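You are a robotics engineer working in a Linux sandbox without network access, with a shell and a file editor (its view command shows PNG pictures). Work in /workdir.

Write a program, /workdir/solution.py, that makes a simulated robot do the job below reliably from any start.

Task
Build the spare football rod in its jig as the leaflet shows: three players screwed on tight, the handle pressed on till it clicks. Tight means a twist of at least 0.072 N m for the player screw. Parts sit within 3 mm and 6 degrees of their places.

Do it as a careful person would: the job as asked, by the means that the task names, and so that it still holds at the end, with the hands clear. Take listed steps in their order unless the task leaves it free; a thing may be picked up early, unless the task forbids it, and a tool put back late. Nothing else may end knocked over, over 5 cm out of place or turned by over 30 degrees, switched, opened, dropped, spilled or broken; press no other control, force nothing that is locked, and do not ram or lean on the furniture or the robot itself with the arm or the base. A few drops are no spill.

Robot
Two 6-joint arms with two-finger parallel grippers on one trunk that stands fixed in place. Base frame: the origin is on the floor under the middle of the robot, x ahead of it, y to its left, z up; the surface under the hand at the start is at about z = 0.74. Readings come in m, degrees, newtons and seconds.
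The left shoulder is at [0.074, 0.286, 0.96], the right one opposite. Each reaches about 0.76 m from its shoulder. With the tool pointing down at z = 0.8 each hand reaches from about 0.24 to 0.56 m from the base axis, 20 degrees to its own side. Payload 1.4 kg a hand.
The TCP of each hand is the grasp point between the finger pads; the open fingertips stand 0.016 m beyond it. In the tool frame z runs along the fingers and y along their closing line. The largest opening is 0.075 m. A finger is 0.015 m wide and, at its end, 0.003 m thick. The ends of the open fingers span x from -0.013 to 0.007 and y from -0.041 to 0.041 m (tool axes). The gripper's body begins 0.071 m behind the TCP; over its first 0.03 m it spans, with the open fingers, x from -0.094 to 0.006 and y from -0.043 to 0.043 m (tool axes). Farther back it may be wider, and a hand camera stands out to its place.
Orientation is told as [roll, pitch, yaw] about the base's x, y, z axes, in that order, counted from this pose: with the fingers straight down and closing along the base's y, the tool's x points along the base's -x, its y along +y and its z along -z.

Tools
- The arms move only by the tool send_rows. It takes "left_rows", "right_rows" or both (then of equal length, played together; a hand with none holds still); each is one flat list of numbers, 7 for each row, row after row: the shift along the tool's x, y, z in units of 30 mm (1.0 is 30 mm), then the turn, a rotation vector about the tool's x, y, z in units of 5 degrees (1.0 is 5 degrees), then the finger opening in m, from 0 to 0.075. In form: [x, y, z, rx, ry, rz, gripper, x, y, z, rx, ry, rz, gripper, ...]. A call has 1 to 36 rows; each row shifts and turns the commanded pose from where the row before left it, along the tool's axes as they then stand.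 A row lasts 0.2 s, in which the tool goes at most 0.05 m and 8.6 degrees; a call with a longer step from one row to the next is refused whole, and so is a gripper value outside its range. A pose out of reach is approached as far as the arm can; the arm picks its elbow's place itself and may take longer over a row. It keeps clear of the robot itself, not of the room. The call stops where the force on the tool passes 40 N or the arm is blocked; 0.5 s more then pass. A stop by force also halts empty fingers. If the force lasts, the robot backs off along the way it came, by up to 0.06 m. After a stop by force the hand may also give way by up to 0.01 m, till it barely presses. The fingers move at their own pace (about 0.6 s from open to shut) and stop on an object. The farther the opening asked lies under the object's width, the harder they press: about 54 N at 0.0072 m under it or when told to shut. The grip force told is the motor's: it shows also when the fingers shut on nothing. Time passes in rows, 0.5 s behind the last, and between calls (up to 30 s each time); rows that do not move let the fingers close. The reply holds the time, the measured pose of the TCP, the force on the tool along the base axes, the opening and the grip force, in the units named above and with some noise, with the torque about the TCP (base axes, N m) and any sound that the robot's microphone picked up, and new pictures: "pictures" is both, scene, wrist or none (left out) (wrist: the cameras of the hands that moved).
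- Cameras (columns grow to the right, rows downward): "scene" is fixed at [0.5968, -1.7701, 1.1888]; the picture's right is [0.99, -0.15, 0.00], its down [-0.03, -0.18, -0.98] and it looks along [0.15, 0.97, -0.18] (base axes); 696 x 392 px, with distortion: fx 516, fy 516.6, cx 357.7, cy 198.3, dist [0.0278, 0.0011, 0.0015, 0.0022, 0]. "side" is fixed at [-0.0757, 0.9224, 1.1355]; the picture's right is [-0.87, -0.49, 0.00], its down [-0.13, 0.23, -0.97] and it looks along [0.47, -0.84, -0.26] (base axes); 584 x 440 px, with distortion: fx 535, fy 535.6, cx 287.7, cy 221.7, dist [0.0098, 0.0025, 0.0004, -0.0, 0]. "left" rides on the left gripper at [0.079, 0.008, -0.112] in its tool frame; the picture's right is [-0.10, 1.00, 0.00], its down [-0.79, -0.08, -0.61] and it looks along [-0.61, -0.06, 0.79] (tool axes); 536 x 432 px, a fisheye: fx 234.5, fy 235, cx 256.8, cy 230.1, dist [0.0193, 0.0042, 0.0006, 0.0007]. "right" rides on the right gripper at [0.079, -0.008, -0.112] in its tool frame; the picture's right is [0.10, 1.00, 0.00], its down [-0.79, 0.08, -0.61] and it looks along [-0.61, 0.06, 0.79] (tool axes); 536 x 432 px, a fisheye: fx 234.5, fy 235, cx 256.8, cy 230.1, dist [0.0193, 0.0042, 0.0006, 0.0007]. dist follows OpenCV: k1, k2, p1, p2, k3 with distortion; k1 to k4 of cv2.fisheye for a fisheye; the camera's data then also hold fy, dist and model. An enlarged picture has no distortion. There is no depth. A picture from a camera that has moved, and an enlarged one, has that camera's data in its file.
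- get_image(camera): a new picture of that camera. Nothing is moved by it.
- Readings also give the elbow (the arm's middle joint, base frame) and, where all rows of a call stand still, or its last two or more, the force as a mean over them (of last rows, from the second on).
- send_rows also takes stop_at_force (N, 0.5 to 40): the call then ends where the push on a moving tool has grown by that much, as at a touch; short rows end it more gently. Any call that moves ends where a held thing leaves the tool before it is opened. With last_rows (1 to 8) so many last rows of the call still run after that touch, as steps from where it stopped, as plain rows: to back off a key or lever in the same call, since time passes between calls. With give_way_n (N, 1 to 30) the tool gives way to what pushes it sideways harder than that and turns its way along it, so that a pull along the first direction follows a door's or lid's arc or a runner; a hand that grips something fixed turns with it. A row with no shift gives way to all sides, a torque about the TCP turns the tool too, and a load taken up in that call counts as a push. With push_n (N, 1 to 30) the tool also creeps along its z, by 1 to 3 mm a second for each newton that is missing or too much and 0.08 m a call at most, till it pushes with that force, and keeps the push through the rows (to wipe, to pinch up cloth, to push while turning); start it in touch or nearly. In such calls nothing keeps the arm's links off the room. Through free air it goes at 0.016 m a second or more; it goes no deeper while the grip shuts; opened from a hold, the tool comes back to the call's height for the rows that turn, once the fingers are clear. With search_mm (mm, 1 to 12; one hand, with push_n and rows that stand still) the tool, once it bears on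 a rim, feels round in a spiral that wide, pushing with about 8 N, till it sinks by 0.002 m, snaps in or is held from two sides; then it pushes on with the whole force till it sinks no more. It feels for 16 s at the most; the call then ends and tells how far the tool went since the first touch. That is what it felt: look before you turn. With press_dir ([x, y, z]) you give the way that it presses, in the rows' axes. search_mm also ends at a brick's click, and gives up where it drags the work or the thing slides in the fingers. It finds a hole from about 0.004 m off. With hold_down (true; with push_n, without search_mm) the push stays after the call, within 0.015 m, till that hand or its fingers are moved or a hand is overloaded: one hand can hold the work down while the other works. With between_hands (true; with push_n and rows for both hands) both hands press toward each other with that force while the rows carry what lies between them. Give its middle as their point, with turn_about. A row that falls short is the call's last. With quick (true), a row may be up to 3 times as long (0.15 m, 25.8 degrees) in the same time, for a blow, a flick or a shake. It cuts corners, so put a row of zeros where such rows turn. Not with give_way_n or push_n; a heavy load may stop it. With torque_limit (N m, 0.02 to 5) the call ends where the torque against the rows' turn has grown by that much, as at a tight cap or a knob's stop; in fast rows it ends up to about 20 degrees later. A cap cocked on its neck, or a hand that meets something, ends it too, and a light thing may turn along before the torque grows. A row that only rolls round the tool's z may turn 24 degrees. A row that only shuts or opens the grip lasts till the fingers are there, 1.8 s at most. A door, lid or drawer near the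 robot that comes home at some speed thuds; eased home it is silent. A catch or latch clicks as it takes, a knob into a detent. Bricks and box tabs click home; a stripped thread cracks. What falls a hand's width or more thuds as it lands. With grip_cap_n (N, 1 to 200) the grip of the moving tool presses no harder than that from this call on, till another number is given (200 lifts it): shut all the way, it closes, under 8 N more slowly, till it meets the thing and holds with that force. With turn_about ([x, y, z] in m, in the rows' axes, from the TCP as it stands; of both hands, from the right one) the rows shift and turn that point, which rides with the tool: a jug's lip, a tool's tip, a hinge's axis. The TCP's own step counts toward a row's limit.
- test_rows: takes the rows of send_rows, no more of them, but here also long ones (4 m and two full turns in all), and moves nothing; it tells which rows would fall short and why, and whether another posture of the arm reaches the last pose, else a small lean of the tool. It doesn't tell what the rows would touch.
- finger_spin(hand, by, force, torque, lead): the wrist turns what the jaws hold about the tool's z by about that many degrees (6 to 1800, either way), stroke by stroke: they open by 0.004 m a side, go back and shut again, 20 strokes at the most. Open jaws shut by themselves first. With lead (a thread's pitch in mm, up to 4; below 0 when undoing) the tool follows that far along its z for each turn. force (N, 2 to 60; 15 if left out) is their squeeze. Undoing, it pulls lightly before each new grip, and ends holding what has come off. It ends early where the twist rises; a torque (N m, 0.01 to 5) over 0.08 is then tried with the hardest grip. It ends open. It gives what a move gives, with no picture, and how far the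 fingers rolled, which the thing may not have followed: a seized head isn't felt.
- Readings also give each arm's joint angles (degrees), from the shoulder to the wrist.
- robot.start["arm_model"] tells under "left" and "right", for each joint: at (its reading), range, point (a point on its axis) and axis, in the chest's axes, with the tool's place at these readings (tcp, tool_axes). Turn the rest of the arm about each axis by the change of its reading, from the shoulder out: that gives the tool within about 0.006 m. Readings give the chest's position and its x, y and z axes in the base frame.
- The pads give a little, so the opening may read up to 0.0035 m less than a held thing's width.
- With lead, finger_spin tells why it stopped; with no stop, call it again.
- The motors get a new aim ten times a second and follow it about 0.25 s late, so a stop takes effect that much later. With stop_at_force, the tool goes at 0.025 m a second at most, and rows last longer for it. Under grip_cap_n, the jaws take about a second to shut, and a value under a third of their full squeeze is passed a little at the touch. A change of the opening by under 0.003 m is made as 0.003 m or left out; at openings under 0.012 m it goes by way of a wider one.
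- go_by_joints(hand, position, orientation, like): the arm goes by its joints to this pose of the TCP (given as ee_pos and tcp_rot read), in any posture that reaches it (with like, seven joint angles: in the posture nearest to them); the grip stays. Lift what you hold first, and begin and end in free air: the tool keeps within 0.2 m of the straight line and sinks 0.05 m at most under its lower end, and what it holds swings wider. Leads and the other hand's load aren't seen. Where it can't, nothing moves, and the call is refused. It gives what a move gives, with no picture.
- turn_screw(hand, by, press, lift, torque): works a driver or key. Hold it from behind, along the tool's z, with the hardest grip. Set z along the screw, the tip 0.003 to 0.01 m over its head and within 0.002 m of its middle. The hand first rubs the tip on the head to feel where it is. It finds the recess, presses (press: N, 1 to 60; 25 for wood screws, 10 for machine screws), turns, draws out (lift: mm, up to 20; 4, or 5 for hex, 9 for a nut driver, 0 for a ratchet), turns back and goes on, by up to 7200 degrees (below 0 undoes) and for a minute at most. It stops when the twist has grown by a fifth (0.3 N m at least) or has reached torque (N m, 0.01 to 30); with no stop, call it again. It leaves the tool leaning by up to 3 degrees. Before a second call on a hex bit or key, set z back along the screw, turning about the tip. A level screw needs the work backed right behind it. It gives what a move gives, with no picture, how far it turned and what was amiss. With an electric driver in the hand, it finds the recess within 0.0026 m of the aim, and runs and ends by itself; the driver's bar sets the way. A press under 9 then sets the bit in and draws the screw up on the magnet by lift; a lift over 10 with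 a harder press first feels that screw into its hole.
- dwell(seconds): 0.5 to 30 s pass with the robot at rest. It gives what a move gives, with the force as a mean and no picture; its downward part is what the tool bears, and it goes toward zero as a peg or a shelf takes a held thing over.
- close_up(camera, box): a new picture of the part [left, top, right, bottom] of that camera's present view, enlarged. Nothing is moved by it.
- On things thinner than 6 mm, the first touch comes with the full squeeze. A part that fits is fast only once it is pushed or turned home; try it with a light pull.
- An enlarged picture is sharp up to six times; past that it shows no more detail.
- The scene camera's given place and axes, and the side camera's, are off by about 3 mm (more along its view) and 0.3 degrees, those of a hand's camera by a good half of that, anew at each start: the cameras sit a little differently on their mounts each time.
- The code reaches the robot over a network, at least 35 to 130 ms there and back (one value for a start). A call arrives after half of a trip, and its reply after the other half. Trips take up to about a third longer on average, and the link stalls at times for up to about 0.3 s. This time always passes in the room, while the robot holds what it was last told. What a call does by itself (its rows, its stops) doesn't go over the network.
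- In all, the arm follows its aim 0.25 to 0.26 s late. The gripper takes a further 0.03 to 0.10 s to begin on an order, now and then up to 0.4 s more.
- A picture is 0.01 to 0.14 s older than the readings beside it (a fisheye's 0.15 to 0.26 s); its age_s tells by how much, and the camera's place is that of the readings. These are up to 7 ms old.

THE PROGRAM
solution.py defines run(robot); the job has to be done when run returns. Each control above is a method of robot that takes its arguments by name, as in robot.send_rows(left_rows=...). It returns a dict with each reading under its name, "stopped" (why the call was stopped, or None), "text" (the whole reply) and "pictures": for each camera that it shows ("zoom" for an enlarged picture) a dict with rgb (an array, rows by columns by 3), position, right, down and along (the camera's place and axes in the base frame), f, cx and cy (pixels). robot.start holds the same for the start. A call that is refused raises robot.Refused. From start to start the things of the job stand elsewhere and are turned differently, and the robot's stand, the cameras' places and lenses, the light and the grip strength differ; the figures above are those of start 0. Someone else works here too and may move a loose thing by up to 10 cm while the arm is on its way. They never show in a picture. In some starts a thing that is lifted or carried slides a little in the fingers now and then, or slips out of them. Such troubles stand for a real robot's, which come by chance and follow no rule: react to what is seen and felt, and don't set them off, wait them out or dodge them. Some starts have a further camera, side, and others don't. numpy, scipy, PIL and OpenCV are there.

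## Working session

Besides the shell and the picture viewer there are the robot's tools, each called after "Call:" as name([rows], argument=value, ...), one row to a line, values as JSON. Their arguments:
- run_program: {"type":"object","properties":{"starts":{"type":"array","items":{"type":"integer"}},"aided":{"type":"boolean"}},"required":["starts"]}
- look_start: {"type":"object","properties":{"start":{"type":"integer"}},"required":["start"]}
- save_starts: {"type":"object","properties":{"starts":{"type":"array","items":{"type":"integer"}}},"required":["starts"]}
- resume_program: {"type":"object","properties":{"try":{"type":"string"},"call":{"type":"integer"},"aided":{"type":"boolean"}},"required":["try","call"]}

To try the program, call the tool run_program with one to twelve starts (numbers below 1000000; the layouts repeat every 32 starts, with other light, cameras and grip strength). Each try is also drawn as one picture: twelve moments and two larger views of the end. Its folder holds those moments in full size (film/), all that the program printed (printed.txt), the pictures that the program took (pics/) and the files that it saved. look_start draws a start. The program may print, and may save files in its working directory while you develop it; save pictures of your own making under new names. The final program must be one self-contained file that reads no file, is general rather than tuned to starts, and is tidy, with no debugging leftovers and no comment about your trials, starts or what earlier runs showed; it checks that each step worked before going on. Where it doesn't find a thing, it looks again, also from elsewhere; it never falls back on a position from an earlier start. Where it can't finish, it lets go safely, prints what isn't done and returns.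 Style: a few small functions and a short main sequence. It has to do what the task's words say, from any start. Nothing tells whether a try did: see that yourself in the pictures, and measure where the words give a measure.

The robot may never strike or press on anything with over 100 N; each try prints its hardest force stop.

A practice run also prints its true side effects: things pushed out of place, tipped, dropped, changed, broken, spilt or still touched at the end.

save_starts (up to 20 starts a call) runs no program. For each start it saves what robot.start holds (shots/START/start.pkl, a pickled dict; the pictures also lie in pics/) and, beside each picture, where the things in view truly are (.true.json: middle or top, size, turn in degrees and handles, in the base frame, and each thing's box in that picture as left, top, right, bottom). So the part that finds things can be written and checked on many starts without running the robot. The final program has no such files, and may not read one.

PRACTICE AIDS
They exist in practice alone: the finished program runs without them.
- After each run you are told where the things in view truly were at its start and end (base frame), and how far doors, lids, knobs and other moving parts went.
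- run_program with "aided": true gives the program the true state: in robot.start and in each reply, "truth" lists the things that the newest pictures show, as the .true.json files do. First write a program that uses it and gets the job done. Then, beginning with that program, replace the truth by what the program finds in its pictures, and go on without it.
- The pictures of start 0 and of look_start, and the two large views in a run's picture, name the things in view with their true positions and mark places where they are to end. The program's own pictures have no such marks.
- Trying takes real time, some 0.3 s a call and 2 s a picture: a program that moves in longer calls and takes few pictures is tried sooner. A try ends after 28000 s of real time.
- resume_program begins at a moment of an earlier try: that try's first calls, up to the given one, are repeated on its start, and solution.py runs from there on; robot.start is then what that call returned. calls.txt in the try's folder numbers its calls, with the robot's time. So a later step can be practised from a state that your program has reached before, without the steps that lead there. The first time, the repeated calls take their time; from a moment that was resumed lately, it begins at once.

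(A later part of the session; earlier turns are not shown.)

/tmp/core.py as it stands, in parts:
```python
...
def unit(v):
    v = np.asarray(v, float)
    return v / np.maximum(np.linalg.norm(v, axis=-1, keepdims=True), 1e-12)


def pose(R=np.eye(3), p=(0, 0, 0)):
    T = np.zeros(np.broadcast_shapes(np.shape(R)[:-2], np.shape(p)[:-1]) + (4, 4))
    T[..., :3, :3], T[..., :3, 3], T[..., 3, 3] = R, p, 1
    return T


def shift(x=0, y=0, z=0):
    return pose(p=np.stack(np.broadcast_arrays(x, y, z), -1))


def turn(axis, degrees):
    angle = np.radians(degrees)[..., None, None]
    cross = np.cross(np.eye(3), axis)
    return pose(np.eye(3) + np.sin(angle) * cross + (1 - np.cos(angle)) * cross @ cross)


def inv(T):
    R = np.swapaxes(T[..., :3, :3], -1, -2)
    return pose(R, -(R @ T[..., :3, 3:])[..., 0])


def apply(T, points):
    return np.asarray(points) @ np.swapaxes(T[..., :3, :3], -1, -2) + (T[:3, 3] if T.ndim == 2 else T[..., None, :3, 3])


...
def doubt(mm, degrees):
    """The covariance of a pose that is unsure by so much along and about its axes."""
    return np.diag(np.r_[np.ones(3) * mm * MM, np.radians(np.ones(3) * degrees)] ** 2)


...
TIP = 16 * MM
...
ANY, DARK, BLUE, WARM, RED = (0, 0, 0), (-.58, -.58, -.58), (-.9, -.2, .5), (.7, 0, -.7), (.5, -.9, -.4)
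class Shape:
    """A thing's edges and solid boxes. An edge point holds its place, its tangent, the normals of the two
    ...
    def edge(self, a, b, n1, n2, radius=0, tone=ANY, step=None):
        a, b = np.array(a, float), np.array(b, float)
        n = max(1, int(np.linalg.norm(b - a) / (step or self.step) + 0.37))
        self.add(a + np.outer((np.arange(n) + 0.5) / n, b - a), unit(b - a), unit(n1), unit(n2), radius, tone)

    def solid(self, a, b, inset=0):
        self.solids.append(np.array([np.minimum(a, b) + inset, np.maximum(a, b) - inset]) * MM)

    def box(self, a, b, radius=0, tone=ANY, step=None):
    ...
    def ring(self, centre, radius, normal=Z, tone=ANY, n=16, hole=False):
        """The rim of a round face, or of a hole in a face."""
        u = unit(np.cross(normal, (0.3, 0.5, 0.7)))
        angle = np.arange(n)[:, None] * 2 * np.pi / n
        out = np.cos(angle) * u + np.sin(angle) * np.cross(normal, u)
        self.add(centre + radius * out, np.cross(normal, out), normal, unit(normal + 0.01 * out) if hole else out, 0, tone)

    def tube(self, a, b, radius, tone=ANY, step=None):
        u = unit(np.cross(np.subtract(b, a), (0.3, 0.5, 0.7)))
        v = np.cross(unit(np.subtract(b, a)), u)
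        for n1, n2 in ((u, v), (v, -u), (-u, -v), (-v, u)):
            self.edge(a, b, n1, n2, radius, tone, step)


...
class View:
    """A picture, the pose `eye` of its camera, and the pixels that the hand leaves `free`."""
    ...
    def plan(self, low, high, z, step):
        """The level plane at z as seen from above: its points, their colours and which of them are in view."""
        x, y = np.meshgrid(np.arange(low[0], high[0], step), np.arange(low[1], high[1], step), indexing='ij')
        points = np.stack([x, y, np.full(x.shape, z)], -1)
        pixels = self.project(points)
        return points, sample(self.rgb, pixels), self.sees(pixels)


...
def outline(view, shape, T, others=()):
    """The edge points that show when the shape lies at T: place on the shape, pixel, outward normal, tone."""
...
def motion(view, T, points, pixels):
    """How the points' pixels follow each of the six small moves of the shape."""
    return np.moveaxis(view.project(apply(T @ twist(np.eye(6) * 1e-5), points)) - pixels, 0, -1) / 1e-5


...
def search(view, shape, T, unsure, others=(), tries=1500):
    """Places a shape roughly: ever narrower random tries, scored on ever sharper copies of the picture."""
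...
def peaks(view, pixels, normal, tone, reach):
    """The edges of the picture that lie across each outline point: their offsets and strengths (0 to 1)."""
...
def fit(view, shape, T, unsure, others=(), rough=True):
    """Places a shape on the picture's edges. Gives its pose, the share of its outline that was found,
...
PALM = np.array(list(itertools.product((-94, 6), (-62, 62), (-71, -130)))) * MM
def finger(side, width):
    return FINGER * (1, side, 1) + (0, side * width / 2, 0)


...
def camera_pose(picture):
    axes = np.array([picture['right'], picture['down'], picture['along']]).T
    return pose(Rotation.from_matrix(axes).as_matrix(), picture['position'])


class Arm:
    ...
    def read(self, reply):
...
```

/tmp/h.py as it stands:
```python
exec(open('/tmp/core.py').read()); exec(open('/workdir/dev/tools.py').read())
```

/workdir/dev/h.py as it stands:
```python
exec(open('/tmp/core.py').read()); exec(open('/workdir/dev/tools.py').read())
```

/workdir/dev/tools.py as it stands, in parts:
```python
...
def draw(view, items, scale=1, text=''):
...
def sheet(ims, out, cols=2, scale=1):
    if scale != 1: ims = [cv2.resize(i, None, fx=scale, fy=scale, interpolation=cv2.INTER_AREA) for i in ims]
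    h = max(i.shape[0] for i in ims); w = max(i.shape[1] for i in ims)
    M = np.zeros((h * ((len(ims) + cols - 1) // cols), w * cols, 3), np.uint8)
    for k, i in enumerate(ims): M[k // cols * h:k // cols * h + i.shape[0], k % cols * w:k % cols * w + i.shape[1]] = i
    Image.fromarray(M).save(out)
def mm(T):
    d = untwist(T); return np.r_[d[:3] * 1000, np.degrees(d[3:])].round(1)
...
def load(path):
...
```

```bash
cd /workdir && python3 - <<'EOF'
exec(open('/workdir/dev/h.py').read())
import re
L=pickle.load(open(sorted(glob.glob('runs/*/log.pkl'))[-1],'rb'))
rows=[]
for q,T,t in L:
    W=shift(.06,-.3,.96)@T
    cam=apply(W,(0.079,-0.008,-0.112)); tip=apply(W,(0,0,TIP))
    m=re.search(r'short by ([\d.]+) m',t)
    rows.append((0 if not m else (1 if 'short: row 8 ' in t else 2), float(m.group(1)) if m else 0,*cam,*tip,*q))
rows=np.array(rows)
o=np.argsort(rows[:,2])
for r in rows[o][:75]: print(int(r[0]),r[1],r[2:8].round(2),r[8:].round(0))
print()
for r in rows[o][75:]:
    if r[0]: print(int(r[0]),r[1],r[2:8].round(2),r[8:].round(0))
EOF
```

```text
2 0.038 [ 0.06  0.02  0.85  0.21 -0.    0.83] [ 84.  28. 111.  53. -52.  98.]
0 0.0 [ 0.06 -0.59  0.88  0.21 -0.56  0.87] [-85.  12. 123.  51.  54. -94.]
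2 0.008 [0.07 0.09 0.79 0.21 0.11 0.77] [ 85.  47.  95.  32. -51.  72.]
0 0.0 [ 0.08 -0.09  0.91  0.22 -0.08  0.87] [ 72.  -9. 141.  31. -42.  67.]
2 0.022 [ 0.08 -0.31  0.92  0.23 -0.33  0.89] [ -3. -71. 162.  44.  -6.   2.]
1 0.016 [ 0.08 -0.24  0.9   0.21 -0.29  0.84] [ 22. -59. 166.  42. -24.  44.]
1 0.046 [0.09 0.06 0.86 0.21 0.09 0.79] [ 73.  29. 112.  20. -23.  67.]
0 0.0 [ 0.09 -0.52  0.88  0.21 -0.58  0.82] [-65.   2. 143.   3.  16. -38.]
2 0.013 [0.09 0.18 0.85 0.22 0.14 0.79] [ 78.  51.  74.  56. -34. 103.]
0 0.0 [0.1  0.2  0.93 0.24 0.18 0.87] [ 78.  55.  48.  73. -37.  90.]
2 0.013 [ 0.1  -0.25  0.93  0.23 -0.28  0.85] [ 15. -39. 157.  38. -14.  29.]
0 0.0 [ 0.1  -0.53  0.88  0.23 -0.47  0.82] [-62.   2. 139.  38.  35. -80.]
2 0.014 [ 0.1  -0.3   0.92  0.23 -0.22  0.89] [ 16. -69. 163.  37.  10.  -5.]
1 0.033 [0.11 0.14 0.86 0.26 0.13 0.83] [ 78.  51.  68.  60. -46.  79.]
0 0.0 [0.11 0.21 0.92 0.25 0.22 0.87] [ 77.  55.  49.  60. -36.  81.]
1 0.013 [ 0.12 -0.34  0.88  0.22 -0.28  0.79] [ -2. -21. 164.  19.  13. -20.]
0 0.0 [ 0.12 -0.2   1.    0.2  -0.24  0.88] [ 19. -21. 139.  57.  -6.  43.]
0 0.0 [ 0.12 -0.58  0.95  0.23 -0.51  0.88] [-63.   1. 123.  54.  30. -89.]
0 0.0 [ 0.12 -0.46  0.85  0.24 -0.54  0.8 ] [-57.  -2. 158. -17.  10. -22.]
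2 0.009 [0.12 0.15 0.86 0.25 0.22 0.85] [ 75.  34. 107. -12. -28.  55.]
0 0.0 [ 0.12 -0.54  0.91  0.22 -0.6   0.81] [-60.  15. 125.  21.   3. -34.]
0 0.0 [0.12 0.14 0.97 0.23 0.13 0.87] [ 69.  43.  67.  65. -12.  77.]
0 0.0 [ 0.12 -0.17  0.93  0.23 -0.16  0.83] [ 42.  -9. 144.  30. -11.  35.]
0 0.0 [0.12 0.01 0.91 0.22 0.01 0.79] [ 63.  34. 100.  49. -10.  57.]
0 0.0 [0.12 0.1  0.89 0.25 0.11 0.82] [ 73.  48.  71.  57. -32.  57.]
0 0.0 [ 0.12 -0.04  0.91  0.22 -0.12  0.84] [ 59.   5. 130.  52. -27. 105.]
0 0.0 [ 0.13 -0.51  0.89  0.22 -0.54  0.78] [-53.  16. 131.  22.   2. -35.]
0 0.0 [ 0.13 -0.05  0.88  0.27 -0.04  0.85] [ 67.   7. 134.  16. -42.  56.]
0 0.0 [ 0.13 -0.09  0.93  0.2   0.01  0.85] [ 65.   7. 127.  21.  -3.  18.]
0 0.0 [0.13 0.02 0.97 0.21 0.1  0.87] [ 73.  35.  80.  55. -12.  25.]
0 0.0 [ 0.13 -0.    0.91  0.21  0.11  0.86] [ 74.  19. 112.  15. -16.  20.]
0 0.0 [ 0.13 -0.36  0.96  0.27 -0.35  0.89] [ -7. -41. 153.  33.  -2. -19.]
0 0.0 [ 0.13 -0.5   0.87  0.27 -0.5   0.81] [-53.   1. 147.   7.  25. -45.]
0 0.0 [ 0.13 -0.08  0.89  0.23 -0.11  0.78] [ 50.  20. 128.  37. -14.  63.]
0 0.0 [ 0.13 -0.12  0.88  0.21 -0.19  0.78] [ 39.   9. 142.  36. -16.  74.]
0 0.0 [ 0.13 -0.4   0.88  0.21 -0.35  0.77] [-19.   3. 153.  23.   9. -40.]
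0 0.0 [ 0.13 -0.31  0.89  0.22 -0.43  0.84] [-20. -36. 165.  19. -27.  25.]
0 0.0 [0.13 0.01 0.94 0.21 0.11 0.85] [ 67.  26. 101.  31.   1.  28.]
1 0.031 [ 0.13 -0.42  0.86  0.23 -0.47  0.76] [-48.  10. 147.   8.   6. -11.]
0 0.0 [ 0.14 -0.15  0.92  0.24 -0.24  0.84] [ 36.  -8. 142.  47. -29.  71.]
0 0.0 [0.14 0.   0.94 0.25 0.03 0.84] [ 62.  26. 102.  42. -13.  49.]
2 0.017 [ 0.14 -0.08  0.8   0.29 -0.06  0.78] [ 63.  18. 148. -18. -41.  44.]
0 0.0 [ 0.14 -0.5   0.94  0.23 -0.43  0.84] [-39.  -4. 138.  43.  13. -67.]
0 0.0 [ 0.14 -0.06  0.88  0.21 -0.07  0.74] [ 41.  22. 143.   8.  13.  76.]
0 0.0 [0.14 0.05 0.93 0.25 0.15 0.89] [ 78.  29.  94.  23. -35.  17.]
1 0.017 [ 0.14 -0.03  0.76  0.28  0.02  0.74] [ 67.  33. 141. -36. -34.  39.]
0 0.0 [0.14 0.09 0.91 0.23 0.13 0.8 ] [66. 51. 69. 55. -6. 46.]
0 0.0 [ 0.15 -0.33  0.93  0.25 -0.29  0.83] [-16.  -9. 147.  33.  22.  -9.]
0 0.0 [ 0.15 -0.36  0.88  0.23 -0.48  0.83] [-30. -20. 160.   5. -24.  12.]
0 0.0 [0.15 0.09 0.91 0.23 0.19 0.83] [71. 42. 78. 34. -5. 27.]
0 0.0 [ 0.15 -0.21  0.88  0.26 -0.27  0.8 ] [ 10. -21. 164.  13. -13.  48.]
0 0.0 [ 0.15 -0.6   1.    0.22 -0.54  0.88] [-52.   2. 122.  52.   7. -92.]
0 0.0 [ 0.15 -0.27  0.9   0.26 -0.35  0.84] [-14. -33. 161.  21.  -6.  30.]
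0 0.0 [ 0.15 -0.6   0.82  0.29 -0.55  0.78] [-64.  24. 127.  18.  42. -73.]
0 0.0 [ 0.15 -0.11  0.9   0.23 -0.02  0.81] [ 59.  10. 131.  15.  -2.  16.]
0 0.0 [ 0.15  0.02  0.92  0.26 -0.07  0.88] [ 65.  19. 107.  70. -39. 113.]
2 0.011 [ 0.15 -0.38  0.79  0.28 -0.43  0.74] [-37.  13. 168. -38.  10.  -5.]
0 0.0 [0.15 0.24 0.87 0.22 0.2  0.74] [ 67.  62.  62.  51.  -0. 107.]
0 0.0 [ 0.15 -0.27  0.87  0.29 -0.28  0.82] [  4. -25. 166.   0.  -2.  14.]
0 0.0 [ 0.16 -0.47  0.86  0.3  -0.51  0.84] [-53.  -5. 155. -15.  26. -23.]
0 0.0 [0.16 0.17 0.88 0.28 0.22 0.82] [ 73.  63.  43.  53. -29.  45.]
0 0.0 [ 0.16 -0.49  0.89  0.26 -0.57  0.82] [-61.  10. 131.  14.  15.  -7.]
0 0.0 [ 0.16 -0.19  0.98  0.23 -0.11  0.88] [ 49.  -7. 129.  41.  -2.   4.]
2 0.008 [ 0.16 -0.01  0.78  0.27 -0.1   0.77] [ 64.  41. 110.  58. -47. 114.]
0 0.0 [ 0.16 -0.08  0.96  0.27 -0.04  0.87] [ 55.  10. 114.  41. -17.  34.]
0 0.0 [ 0.16 -0.49  0.83  0.25 -0.4   0.75] [-41.  17. 143.  23.  29. -73.]
0 0.0 [ 0.16 -0.18  0.95  0.23 -0.16  0.82] [ 34.  10. 129.  43.   0.  26.]
0 0.0 [0.16 0.14 0.96 0.26 0.23 0.89] [ 73.  57.  40.  57. -16.  28.]
1 0.027 [ 0.16 -0.43  0.81  0.29 -0.44  0.74] [-34.  13. 156. -18.  12. -25.]
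0 0.0 [ 0.16 -0.45  0.9   0.2  -0.52  0.77] [-55.  23. 124.  32.  -4.   4.]
0 0.0 [ 0.16 -0.29  0.9   0.22 -0.26  0.76] [ 30.  16. 144.  28. -13.  -9.]
1 0.004 [ 0.16 -0.32  0.9   0.2  -0.29  0.75] [ 24.  18. 147.  26. -11. -19.]
0 0.0 [ 0.17 -0.62  0.94  0.23 -0.54  0.83] [ -54.   13.  120.   51.   12. -102.]
1 0.006 [0.17 0.   0.89 0.22 0.05 0.76] [ 68.  51.  79.  54. -10.  15.]
0 0.0 [ 0.17 -0.58  0.87  0.23 -0.54  0.74] [-46.  30. 122.  31.  -0. -71.]

1 0.02 [0.17 0.14 0.85 0.28 0.15 0.75] [ 64.  53.  75.  40. -13.  67.]
1 0.021 [ 0.17 -0.17  0.79  0.3  -0.12  0.74] [ 47.  19. 157. -33. -22.  18.]
1 0.012 [ 0.17 -0.05  0.86  0.27 -0.03  0.75] [ 52.  32. 115.  25.  -7.  40.]
1 0.021 [ 0.17 -0.01  0.84  0.3  -0.03  0.76] [ 58.  37. 106.  35. -30.  55.]
1 0.017 [0.17 0.2  0.79 0.32 0.19 0.75] [ 72.  74.  41.  57. -43.  74.]
1 0.02 [0.17 0.05 0.93 0.21 0.14 0.81] [74. 50. 68. 53. -7. -0.]
1 0.007 [0.18 0.2  0.85 0.27 0.14 0.75] [ 65.  57.  68.  55. -14. 106.]
1 0.013 [ 0.18 -0.4   0.82  0.27 -0.51  0.76] [-43.  11. 154. -18.  -5.   9.]
1 0.006 [0.19 0.13 0.82 0.31 0.09 0.75] [ 63.  50.  84.  41. -27.  87.]
1 0.016 [ 0.19 -0.24  0.85  0.21 -0.1   0.8 ] [ 36.  -2. 155.   3.  31. -29.]
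2 0.03 [ 0.2  -0.19  0.93  0.22 -0.16  0.78] [ 81.  17. 152.  16. -34. -54.]
1 0.005 [ 0.2  -0.34  0.94  0.21 -0.37  0.79] [-41.  22. 131.  48.   7.  28.]
1 0.017 [ 0.21 -0.18  0.91  0.21 -0.11  0.78] [ 58.  19. 128.  34.  -3. -26.]
1 0.004 [ 0.21 -0.21  0.9   0.24 -0.24  0.76] [-15.   6. 164.   6.  19.  78.]
1 0.01 [ 0.21 -0.22  0.82  0.23 -0.09  0.75] [ 49.  11. 156. -15.   8. -33.]
1 0.013 [ 0.22 -0.2   0.89  0.23 -0.11  0.77] [ 58.  12. 141.  16.  -5. -36.]
1 0.005 [0.22 0.02 0.97 0.21 0.08 0.84] [ 74.  50.  64.  71.  -7. -25.]
2 0.027 [ 0.23 -0.22  0.94  0.23 -0.22  0.79] [ 70.   7. 161.  17. -31. -76.]
1 0.005 [ 0.23 -0.18  0.99  0.24 -0.17  0.84] [ -5.  -6. 159.  25.  38.  96.]
1 0.023 [ 0.23 -0.39  1.04  0.21 -0.39  0.89] [  12.  -43.  158.   60.  -28. -114.]
1 0.054 [0.24 0.05 0.81 0.2  0.19 0.79] [ 73.  36. 122. -33.  10. -36.]
1 0.011 [ 0.24 -0.43  0.91  0.21 -0.42  0.76] [  0.  16. 156.  17. -25. -88.]
2 0.008 [ 0.24 -0.22  0.95  0.23 -0.23  0.8 ] [ 61.  16. 144.  40. -27. -60.]
1 0.018 [ 0.25 -0.29  0.9   0.24 -0.21  0.78] [ 41.  -3. 157.  17.  -2. -66.]
1 0.046 [0.25 0.13 0.88 0.22 0.22 0.76] [ 76.  69.  42.  55.  -2. -38.]
2 0.013 [ 0.25 -0.09  0.96  0.21 -0.12  0.82] [ 72.  37. 107.  68. -17. -52.]
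1 0.03 [ 0.25 -0.04  0.95  0.23 -0.04  0.8 ] [ 72.  47.  89.  68. -17. -43.]
1 0.007 [ 0.27 -0.22  0.77  0.2  -0.09  0.76] [ 29.  21. 147.   7.  51. -78.]
1 0.008 [ 0.28 -0.35  0.9   0.24 -0.28  0.77] [ 21.   1. 155.  24.   1. -90.]
1 0.042 [0.31 0.11 0.88 0.23 0.15 0.76] [ 72.  70.  43.  73.   5. -67.]
1 0.007 [ 0.34 -0.15  0.8   0.23 -0.05  0.76] [  38.   23.  138.   15.   42. -102.]
```

```bash
cd /workdir && python3 - <<'EOF'
exec(open('/workdir/dev/h.py').read())
import re
L=pickle.load(open('runs/011_start1/log.pkl','rb'))
HP=np.vstack([finger(1,.075),finger(-1,.075),PALM,[[0.079,-0.008,-0.112]]])
R=[]
for q,T,t in L:
    P=apply(shift(.06,-.3,.96)@T,HP)
    m=re.search(r'short by ([\d.]+) m',t)
    tip=apply(shift(.06,-.3,.96)@T,(0,0,TIP))
    R.append((float(m.group(1)) if m else 0, np.hypot(P[:,0],P[:,1]).min(), np.hypot(P[:,0]-.06,P[:,1]+.3).min(), P[:,0].min(),q[2],q[1],*tip))
R=np.array(R)
bad=R[:,0]>0
for a,b,e in ((.16,.1,160),(.18,.12,155),(.2,.14,152),(.22,.15,150),(.24,.16,150),(.26,.18,150)):
    ok=(R[:,1]>a)&(R[:,2]>b)&(R[:,4]<e)
    print(a,b,e,'bad kept',(bad&ok).sum(),'good lost',(~bad&~ok).sum())
ok=(R[:,1]>.18)&(R[:,2]>.12)&(R[:,4]<155)
print(R[bad&ok])
ims=[]
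for lo,hi in ((.74,.77),(.77,.81),(.81,.9)):
    im=np.full((420,900,3),255,np.uint8)
    for r in R[(R[:,8]>lo)&(R[:,8]<=hi)]:
        cv2.circle(im,(int((0.28-r[7])*1000),int((.52-r[6])*1000)),4,(255,0,0) if r[0] else (0,150,0),-1)
    ims.append(im[:340])
sheet(ims,'/tmp/a.png',1,0.7)
EOF
```

```text
0.16 0.1 160 bad kept 26 good lost 37
0.18 0.12 155 bad kept 15 good lost 75
0.2 0.14 152 bad kept 6 good lost 133
0.22 0.15 150 bad kept 4 good lost 173
0.24 0.16 150 bad kept 1 good lost 211
0.26 0.18 150 bad kept 0 good lost 265
[[  0.007   0.192   0.161   0.156 147.411  21.363   0.204  -0.087   0.756]
 [  0.046   0.221   0.466   0.111  42.016  69.24    0.22    0.222   0.765]
 [  0.02    0.182   0.368   0.124  67.731  49.592   0.208   0.144   0.813]
 [  0.005   0.398   0.132   0.158 131.029  22.013   0.206  -0.369   0.793]
 [  0.016   0.188   0.145   0.144 154.886  -1.856   0.207  -0.099   0.796]
 [  0.007   0.224   0.402   0.179  67.644  57.421   0.27    0.142   0.749]
 [  0.008   0.259   0.123   0.148 154.644   0.905   0.244  -0.275   0.769]
 [  0.017   0.252   0.466   0.174  40.852  73.984   0.32    0.185   0.749]
 [  0.006   0.222   0.385   0.187  84.211  49.83    0.309   0.089   0.747]
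 [  0.007   0.193   0.204   0.16  137.512  22.877   0.235  -0.051   0.755]
 [  0.013   0.442   0.159   0.166 154.063  10.891   0.268  -0.508   0.759]
 [  0.031   0.439   0.14    0.135 146.581   9.773   0.234  -0.472   0.761]
 [  0.042   0.204   0.42    0.123  42.611  69.505   0.228   0.146   0.759]
 [  0.02    0.216   0.411   0.168  74.728  53.496   0.281   0.147   0.754]
 [  0.009   0.19    0.402   0.116 107.275  33.973   0.251   0.216   0.848]]
```

View /tmp/a.png

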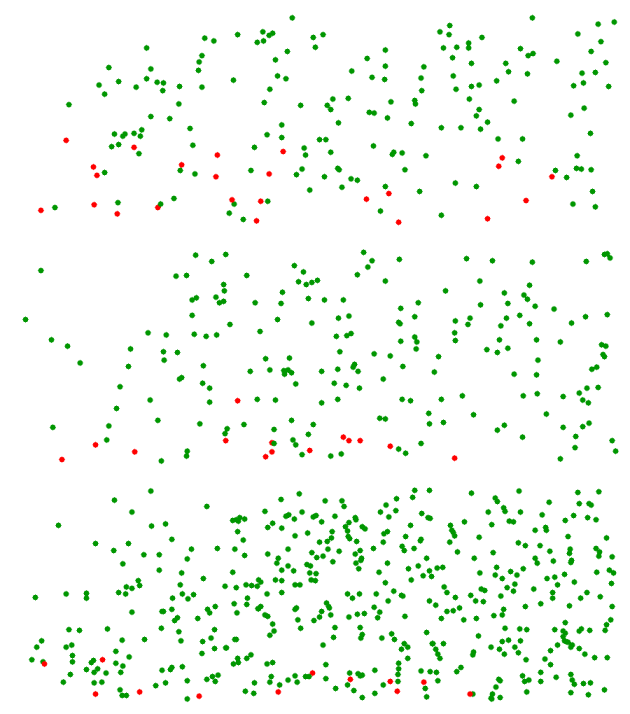

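```bash
cd /workdir && python3 - <<'EOF'
exec(open('/workdir/dev/h.py').read())
import re
from scipy.optimize import differential_evolution
L=pickle.load(open('runs/011_start1/log.pkl','rb'))
W=np.array([shift(.06,-.3,.96)@l[1] for l in L]); short=np.array([float(m.group(1)) if (m:=re.search(r'short by ([\d.]+) m',l[2])) else 0 for l in L])
bad=short>0
pts=np.array([(0,0,0.016),(-.044,0,-.06),(-.044,0,-.11),(-.044,0,-.166),(.079,0,-.112),(-.044,.05,-.09),(-.044,-.05,-.09),(0,0,-.03)])
P=apply(W,pts)
def clear(p):
    d=np.hypot(np.maximum(P[...,0]-p[0],0),np.maximum(np.abs(P[...,2]-p[1])-p[2],0))
    return (d-p[3:]).min(1)
def cost(p):
    c=clear(p); return (np.logaddexp(0,np.where(bad,c,-c)/0.003)*np.where(bad,3,1)).sum()
r=differential_evolution(cost,[(-.05,.15),(.6,.95),(0,.15)]+[(0,.2)]*len(pts),seed=0,maxiter=300,popsize=12,tol=1e-4)
print(r.x,r.fun); c=clear(r.x)
print('bad',np.sort(c[bad])[::-1][:15]); print('good',np.sort(c[~bad])[:15])
for m in (0,.005,.01,.02,.03): print(m,(bad&(c>m)).sum(),(~bad&(c<m)).sum())
for i in np.nonzero(bad&(c>0.005))[0]: print(L[i][0].round(0),W[i,:3,3],short[i])
EOF
```

```text
[0.05  0.661 0.117 0.072 0.2   0.15  0.042 0.143 0.032 0.095 0.071] 205.95433208549693
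bad [ 0.02   0.012  0.005  0.005  0.005  0.002  0.002  0.001  0.001  0.001 -0.002 -0.003 -0.003 -0.004 -0.004]
good [-0.044 -0.039 -0.038 -0.03  -0.027 -0.026 -0.025 -0.021 -0.02  -0.018 -0.011 -0.011 -0.01  -0.01  -0.009]
0 10 25
0.005 5 35
0.01 2 51
0.02 1 78
0.03 0 115
[ -3. -71. 162.  44.  -6.   2.] [ 0.214 -0.323  0.9  ] 0.022
[ 65.  57.  68.  55. -14. 106.] [0.266 0.143 0.765] 0.007
[ 63.  50.  84.  41. -27.  87.] [0.302 0.091 0.762] 0.006
[ 16. -69. 163.  37.  10.  -5.] [ 0.219 -0.226  0.905] 0.014
[ 15. -39. 157.  38. -14.  29.] [ 0.22  -0.276  0.868] 0.013
```

```bash
cd /workdir
python3 - <<'EOF'
exec(open('/workdir/dev/h.py').read())
L=load('/workdir/runs/006_start0/log.pkl')
ims=[]
for i,z in ((16,-.040),(11,-.040),(13,-.04),(30,-.044),(26,-.044),(25,-.044)):
    r=L[i]; v=r['view']; T=pose(p=(*r['P'][:2],z))@turn(Z,r['yaw']+90)
    v.eye=inv(T)@v.eye
    p,c,s=v.plan((-.03,-.07),(.03,.07),0,0.0002) if 0 else v.plan((-.07,-.03),(.07,.03),0,0.0002)
    im=np.ascontiguousarray(np.swapaxes(c,0,1)[::-1].astype(np.uint8))
    for k in range(0,700,50): cv2.line(im,(k,0),(k,8),(255,255,0)); cv2.putText(im,str(k//5-70),(k,22),0,.4,(255,255,0))
    for k in range(0,300,50): cv2.line(im,(0,k),(8,k),(255,255,0))
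    ims.append(im)
sheet([ims[i] for i in (0,3,1,4,2,5)],'/tmp/a.png',2)
EOF
```

```text
(no output)
```

View /tmp/a.png

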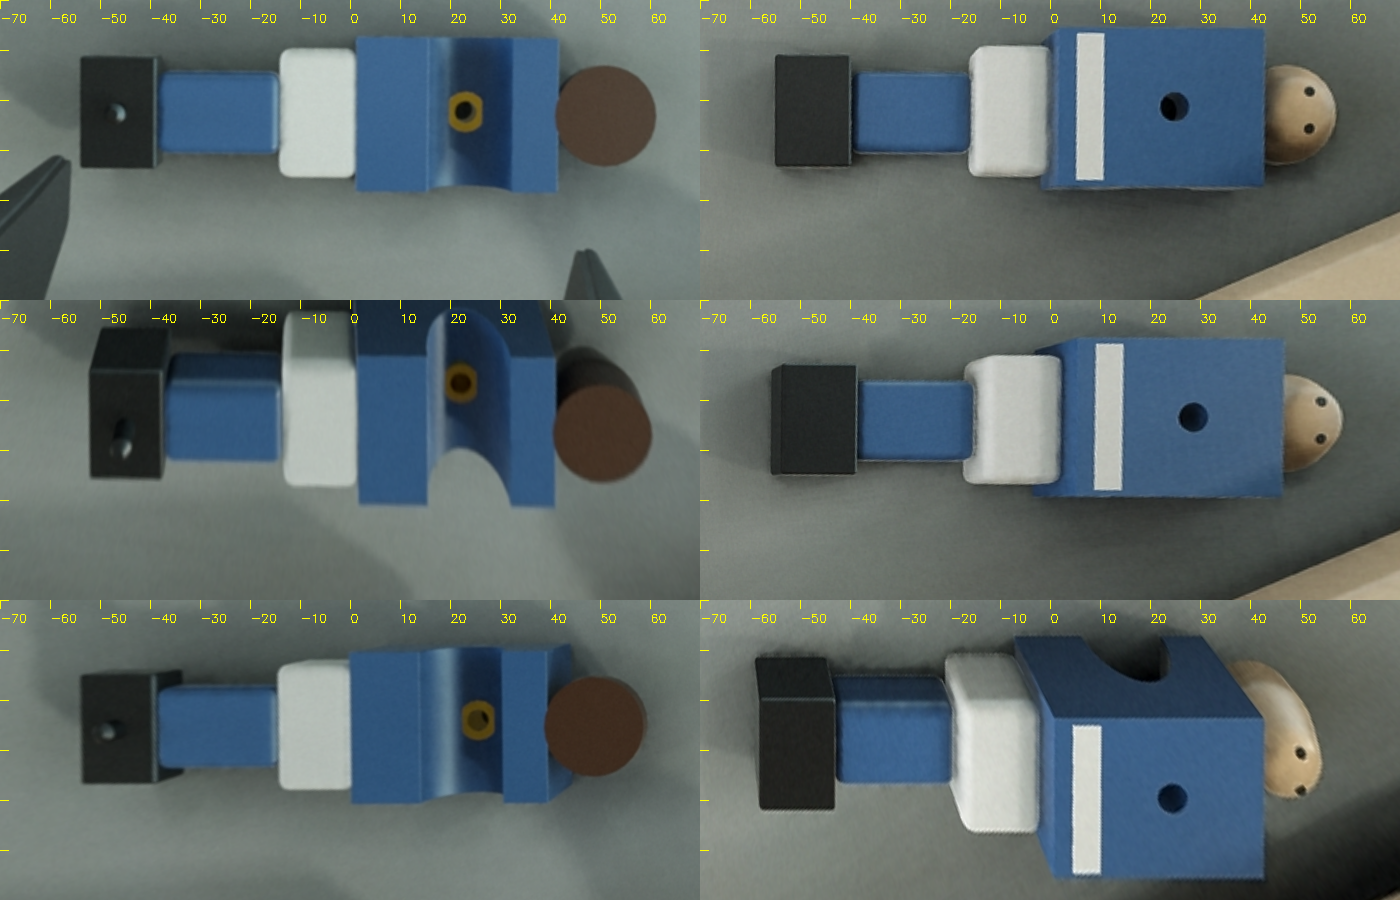

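```bash
cd /workdir && cat >> dev/tools.py <<'EOF'
def bundle(make, par, free, obs, rounds=4):
    """obs: [view, T, others]"""
    for it in range(rounds):
        shape = make(par); H = np.zeros((len(free),) * 2); g = np.zeros(len(free)); ss = nn = 0
        shapes = [make({**par, k: par[k] + 1e-6}) for k in free]
        for o in obs:
            o[1], share, _ = fit(o[0], shape, o[1], doubt(3, 3), o[2], rough=False)
            if share < 0.35: continue
            P, uv, n, tone = outline(o[0], shape, o[1], o[2])
            off, st = peaks(o[0], uv, n, tone, 5)
            w = st * np.exp(-0.5 * (off / (2.5 if it < rounds / 2 else 1.2)) ** 2); w /= w.sum(1, keepdims=True) + .15
            r = (w * off).sum(1) / (w.sum(1) + 1e-9); w = w.sum(1)
            Jp = np.einsum('ni,nij->nj', n, motion(o[0], o[1], P, uv))
            us = [outline(o[0], s, o[1], o[2])[1] for s in shapes]
            if any(len(u) != len(uv) for u in us): print('skip'); continue
            Js = np.stack([((u - uv) * n).sum(1) / 1e-6 for u in us], 1)
            A = Jp.T * w @ Jp + np.eye(6); B = Jp.T * w @ Js
            H += Js.T * w @ Js - B.T @ np.linalg.solve(A, B)
            g += Js.T * w @ r - B.T @ np.linalg.solve(A, Jp.T * w @ r)
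            ss += (w * r * r).sum(); nn += w.sum()
        d = np.linalg.solve(H + np.eye(len(free)) * 3, g)
        for k, v in zip(free, d): par[k] += float(np.clip(v, -1, 1))
    print('rms %.2f' % np.sqrt(ss / nn), {k: round(par[k], 2) for k in free})
EOF
cat > dev/fit_halves.py <<'EOF'
exec(open('/workdir/dev/h.py').read())
L=load('/workdir/runs/006_start0/log.pkl')
LIGHT=(.58,.58,.58)
def body(s,p,sg):
    s.box((p['f0'],-p['fy'],0),(p['f1'],p['fy'],sg*p['fh']),p['fr'],DARK)
    s.box((p['f1'],-p['ly'],0),(p['l1'],p['ly'],sg*p['lh']),p['lr'],BLUE)
    s.box((p['l1'],-p['sy'],0),(p['t0'],p['sy'],sg*p['sh']),p['sr'],LIGHT)
def torso(s,p,sg,h):
    x0,x1,w,g=p['t0'],p['t1'],p['ty'],p['g']
    for a,b in (((x0,-w,0),(-g,w,sg*h)),((g,-w,0),(x1,w,sg*h)),((x0,-w,sg*g),(x1,w,sg*h))): s.solid(a,b)
    for x,n in ((x0,-X),(x1,X)):
        s.edge((x,-w,0),(x,w,0),n,-sg*Z,0,BLUE); s.edge((x,-w,sg*h),(x,w,sg*h),n,sg*Z,0,BLUE)
        s.edge((n[0]*g,-w,0),(n[0]*g,w,0),-n,-sg*Z)
        for k in (1,-1):
            s.edge((x,k*w,0),(x,k*w,sg*h),n,k*Y,0,BLUE); s.edge((x,k*w,0),(n[0]*g,k*w,0),-sg*Z,k*Y,0,BLUE)
    for k in (1,-1): s.edge((x0,k*w,sg*h),(x1,k*w,sg*h),sg*Z,k*Y,0,BLUE)
def back(p):
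    s=Shape(); body(s,p,-1); torso(s,p,-1,p['h'])
    s.ring((p['hx'],0,0),p['hr'],Z,ANY,24); s.ring((0,0,-p['iz']),p['ir'],Z,(-.7,0,.7) and WARM,12,True)
    s.solid((p['hx']-7,-7,0),(p['hx']+7,7,-12))
    return s
def front(p):
    s=Shape(); body(s,p,1); torso(s,p,1,p['h'])
    s.ring((0,0,p['h']),p['hr'],Z,DARK,12,True)
    for x,n in ((p['w0'],-X),(p['w1'],X)): s.edge((x,-p['wy'],p['h']),(x,p['wy'],p['h']),Z,Z+.01*n,0,LIGHT)
    return s
common=dict(f0=-76,f1=-60.5,fy=11,fr=0.3,ly=8,l1=-37,lr=1.2,sy=12.7,sr=2,t0=-22,t1=17,ty=15,g=8.3)
BP=dict(common,fh=12,lh=9,sh=14,h=18,hx=26.5,hr=9.7,iz=8.3,ir=3.8)
FP=dict(common,fh=9,lh=8,sh=10,h=14,hr=2.8,w0=-18.5,w1=-13,wy=14)
ims=[]
for make,par,idx,z in ((back,BP,range(11,17),-.040),(front,FP,range(25,31),-.058)):
    obs=[]
    for i in idx:
        r=L[i]; T=pose(p=(*r['P'][:2],z))@turn(Z,r['yaw']+90)@shift(x=0.020)
        T,sh,_=fit(r['view'],make(par),T,doubt(4,2)); obs.append([r['view'],T,()])
    for k in range(3): bundle(make,par,[k for k in par if k not in ('f0',)],obs)
    for o in obs:
        T,sh,_=fit(o[0],make(par),o[1],doubt(3,3),rough=False); print(mm(T),round(sh,2))
        ims.append(draw(o[0],[(make(par),T)]))
sheet([ims[i] for i in (0,2,5,6,8,11)],'/tmp/a.png',3,0.9)
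EOF
python3 dev/fit_halves.py
```

```text
rms 0.63 {'f1': -61.59, 'fy': 10.73, 'fr': -0.59, 'ly': 7.76, 'l1': -37.29, 'lr': 1.31, 'sy': 12.63, 'sr': 1.48, 't0': -22.2, 't1': 17.0, 'ty': 15.08, 'g': 8.19, 'fh': 12.16, 'lh': 7.7, 'sh': 10.52, 'h': 16.07, 'hx': 26.35, 'hr': 9.89, 'iz': 7.53, 'ir': 3.87}
rms 0.54 {'f1': -61.67, 'fy': 10.76, 'fr': -0.03, 'ly': 7.89, 'l1': -37.21, 'lr': 2.01, 'sy': 12.58, 'sr': 1.57, 't0': -22.11, 't1': 16.94, 'ty': 14.99, 'g': 8.14, 'fh': 12.62, 'lh': 6.53, 'sh': 10.14, 'h': 13.87, 'hx': 26.2, 'hr': 9.83, 'iz': 7.52, 'ir': 3.85}
rms 0.54 {'f1': -61.63, 'fy': 10.76, 'fr': 0.02, 'ly': 7.89, 'l1': -37.2, 'lr': 2.05, 'sy': 12.57, 'sr': 1.6, 't0': -22.09, 't1': 16.93, 'ty': 14.98, 'g': 8.13, 'fh': 12.72, 'lh': 6.56, 'sh': 10.16, 'h': 13.87, 'hx': 26.19, 'hr': 9.83, 'iz': 7.52, 'ir': 3.85}
[-158.5  287.8  -39.3    1.3   -0.9   85.9] 0.91
[-158.8  286.4  -39.2    1.8   -0.7   85.2] 0.81
[-158.7  287.5  -38.1    0.6   -0.2   85.6] 0.88
[-158.7  286.5  -38.2    0.9   -0.2   85.3] 0.89
[-159.8  288.1  -39.8    1.2    0.    85.6] 0.93
[-161.2  287.7  -34.7    1.2    0.2   84.7] 0.96
rms 0.49 {'f1': -60.4, 'fy': 10.69, 'fr': 0.26, 'ly': 7.41, 'l1': -37.26, 'lr': -1.11, 'sy': 12.6, 'sr': 2.45, 't0': -22.2, 't1': 17.02, 'ty': 14.9, 'g': 8.46, 'fh': 7.82, 'lh': 5.74, 'sh': 10.69, 'h': 14.09, 'hr': 2.66, 'w0': -18.73, 'w1': -13.45, 'wy': 14.0}
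rms 0.49 {'f1': -60.25, 'fy': 10.74, 'fr': 0.44, 'ly': 6.85, 'l1': -37.42, 'lr': -2.61, 'sy': 12.65, 'sr': 2.72, 't0': -22.13, 't1': 16.98, 'ty': 14.9, 'g': 8.47, 'fh': 7.86, 'lh': 5.3, 'sh': 10.78, 'h': 14.1, 'hr': 2.65, 'w0': -18.69, 'w1': -13.42, 'wy': 14.0}
rms 0.48 {'f1': -60.19, 'fy': 10.74, 'fr': 0.49, 'ly': 6.84, 'l1': -37.42, 'lr': -2.61, 'sy': 12.64, 'sr': 2.72, 't0': -22.14, 't1': 16.99, 'ty': 14.9, 'g': 8.47, 'fh': 7.89, 'lh': 5.31, 'sh': 10.79, 'h': 14.11, 'hr': 2.65, 'w0': -18.69, 'w1': -13.42, 'wy': 14.0}
[-124.  -112.8  -49.9   -0.3   -0.4   67.2] 0.9
[-126.8 -107.9  -49.2    0.7    0.6   66.8] 0.93
[-129.6 -114.1  -48.2    0.4   -0.    67.2] 0.93
[-125.1 -110.9  -48.     0.6    0.2   66.3] 0.82
[-125.2 -111.5  -48.9   -0.1    0.3   66.6] 0.83
[-128.9 -107.7  -48.7    1.6    2.3   67.1] 0.9
```

View /tmp/a.png

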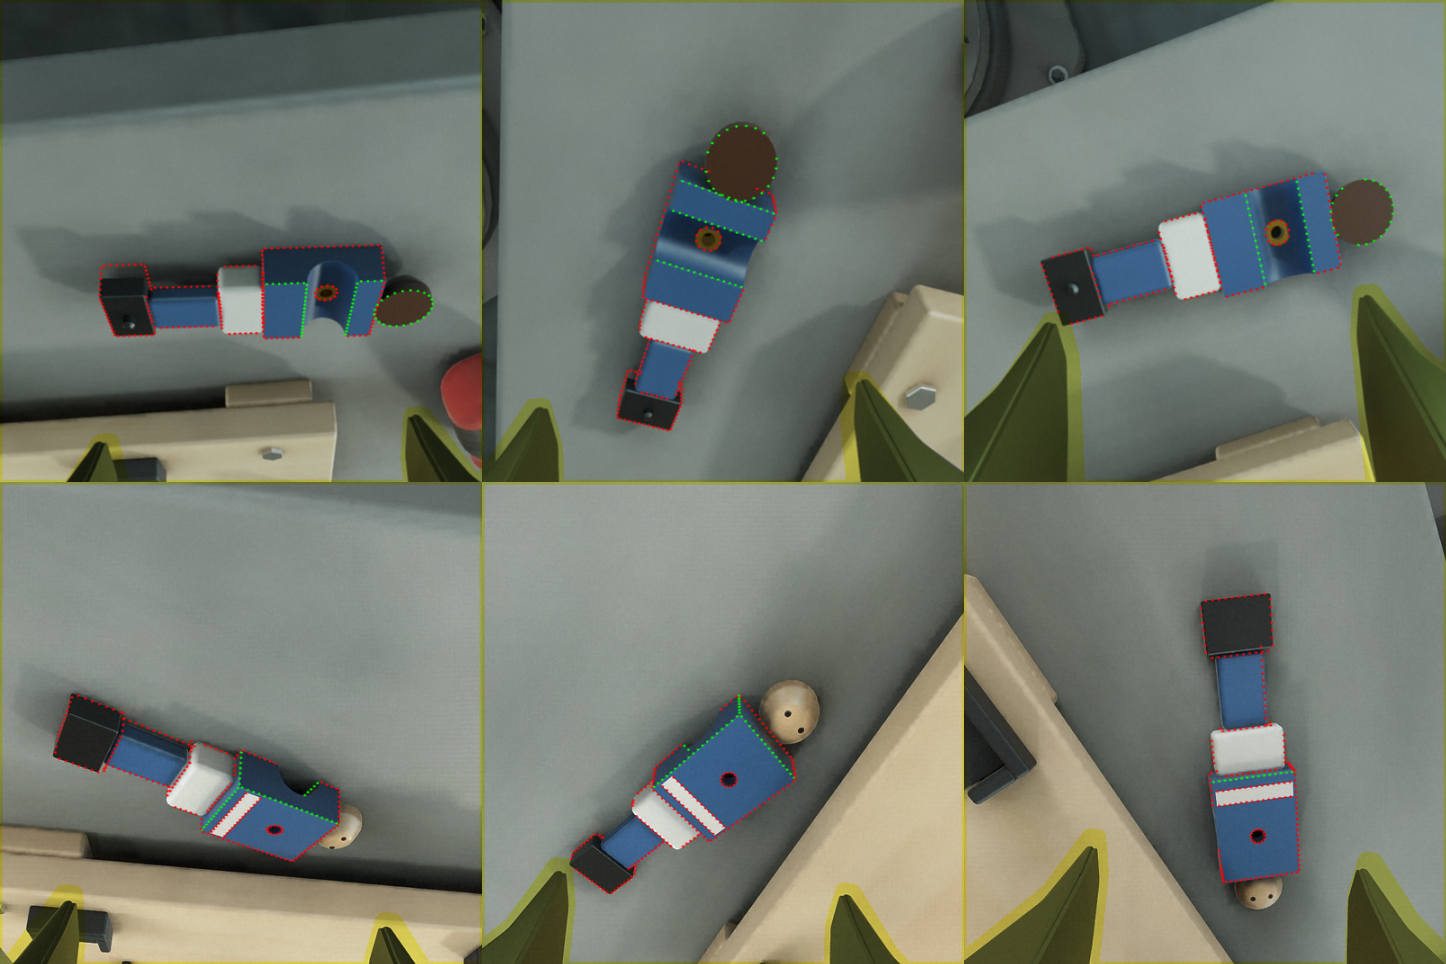

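```bash
cd /workdir && cat > dev/fit_rest.py <<'EOF'
exec(open('/workdir/dev/h.py').read())
import json
def pic(run,n):
    d=json.load(open(f'/workdir/runs/{run}/pics/{n}.json')); d['rgb']=np.array(Image.open(f'/workdir/runs/{run}/pics/{n}.png').convert('RGB'))
    return View(d,camera_pose(d))
def handle(p):
    s=Shape(3)
    side=[np.array([0,np.cos(a),np.sin(a)]) for a in np.arange(9)*np.pi/4]
    r=p['r']/np.cos(np.pi/8); e=p['e']/np.cos(np.pi/8); c=50-p['c']
    cor=[np.array([0,np.cos(a),np.sin(a)]) for a in (np.arange(9)-.5)*np.pi/4]
    for k in range(8):
        s.edge(cor[k]*r-c*X,cor[k]*r+c*X,side[k-1 if k else 7],side[k],0,WARM,5)
        for n in (X,-X):
            slope=unit(side[k]*p['c']+n*(p['r']-p['e']))
            s.edge(cor[k]*r+c*n,cor[k+1]*r+c*n,side[k],slope,0,WARM)
            s.edge(cor[k]*e+50*n,cor[k+1]*e+50*n,n,slope,0,WARM)
    return s
P=dict(r=15.5,e=13,c=3)
obs=[]
for n in ('047_zoom','051_zoom'):
    v=pic('003_start0',n); T=pose(p=(.548,-.288,.756))@turn(Z,73)
    T,sh,_=fit(v,handle(P),T,doubt(15,[1,4,4])); T,sh,_=fit(v,handle(P),T,doubt(4,[1,2,2])); obs.append([v,T,()]); print(sh,mm(T))
for k in range(2): bundle(handle,P,list(P),obs)
ims=[draw(o[0],[(handle(P),o[1])]) for o in obs]
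def screw(p):
    s=Shape(1)
    s.tube((p['h']+.5,0,0),(p['l']-1,0,0),p['r']); s.tube((.5,0,0),(p['h']-.3,0,0),p['R'],step=.7)
    s.ring((0,0,0),p['R']-p['c'],-X,n=24); s.ring((p['h'],0,0),p['R'],X,n=24); s.ring((p['l'],0,0),p['t'],X,n=16)
    s.solid((0,-3.3,-3.3),(p['h'],3.3,3.3)); s.solid((0,-1.8,-1.8),(p['l'],1.8,1.8))
    return s
S=dict(h=4,l=31,r=2.5,R=4.5,c=.4,t=1.7)
L=load('/workdir/runs/006_start0/log.pkl')
obs=[]
for v,T in ((pic('003_start0','041_zoom'),pose(p=(.344,-.223,.743))),(L[31]['view'],pose(p=L[31]['P']+(0,0,.008)))):
    best=max((fit(v,screw(S),T@turn(Z,a)@turn(Y,5)@shift(-.0155),doubt(7,[.1,2,8])) for a in (-136,44,-46,134)),key=lambda b:b[1]); print(best[1],mm(best[0])); obs.append([v,best[0],()])
bundle(screw,S,['h','r','R','c','t'],obs)
ims+=[draw(o[0],[(screw(S),o[1])],2)[250:786,250:786] for o in obs]
ims+=[draw(L[i]['view'],[],1) for i in (5,22)]
sheet(ims,'/tmp/a.png',3,0.9)
EOF
python3 dev/fit_rest.py
```

```text
0.864406779661017 [ 554.5 -287.8  760.5   -3.7    0.5   73.8]
0.8933333333333333 [ 550.8 -286.1  759.6   -1.6   -1.    75.2]
rms 0.50 {'r': 15.46, 'e': 12.24, 'c': 3.46}
rms 0.55 {'r': 15.43, 'e': 11.64, 'c': 3.32}
0.7745098039215687 [ 368.4 -230.7  729.1  -10.1    5.6  154.3]
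0.7272727272727273 [-134.9 -267.8  -42.5   -6.7    3.7  149.5]
rms 0.64 {'h': 3.95, 'r': 2.56, 'R': 4.55, 'c': 0.31, 't': 1.74}
```

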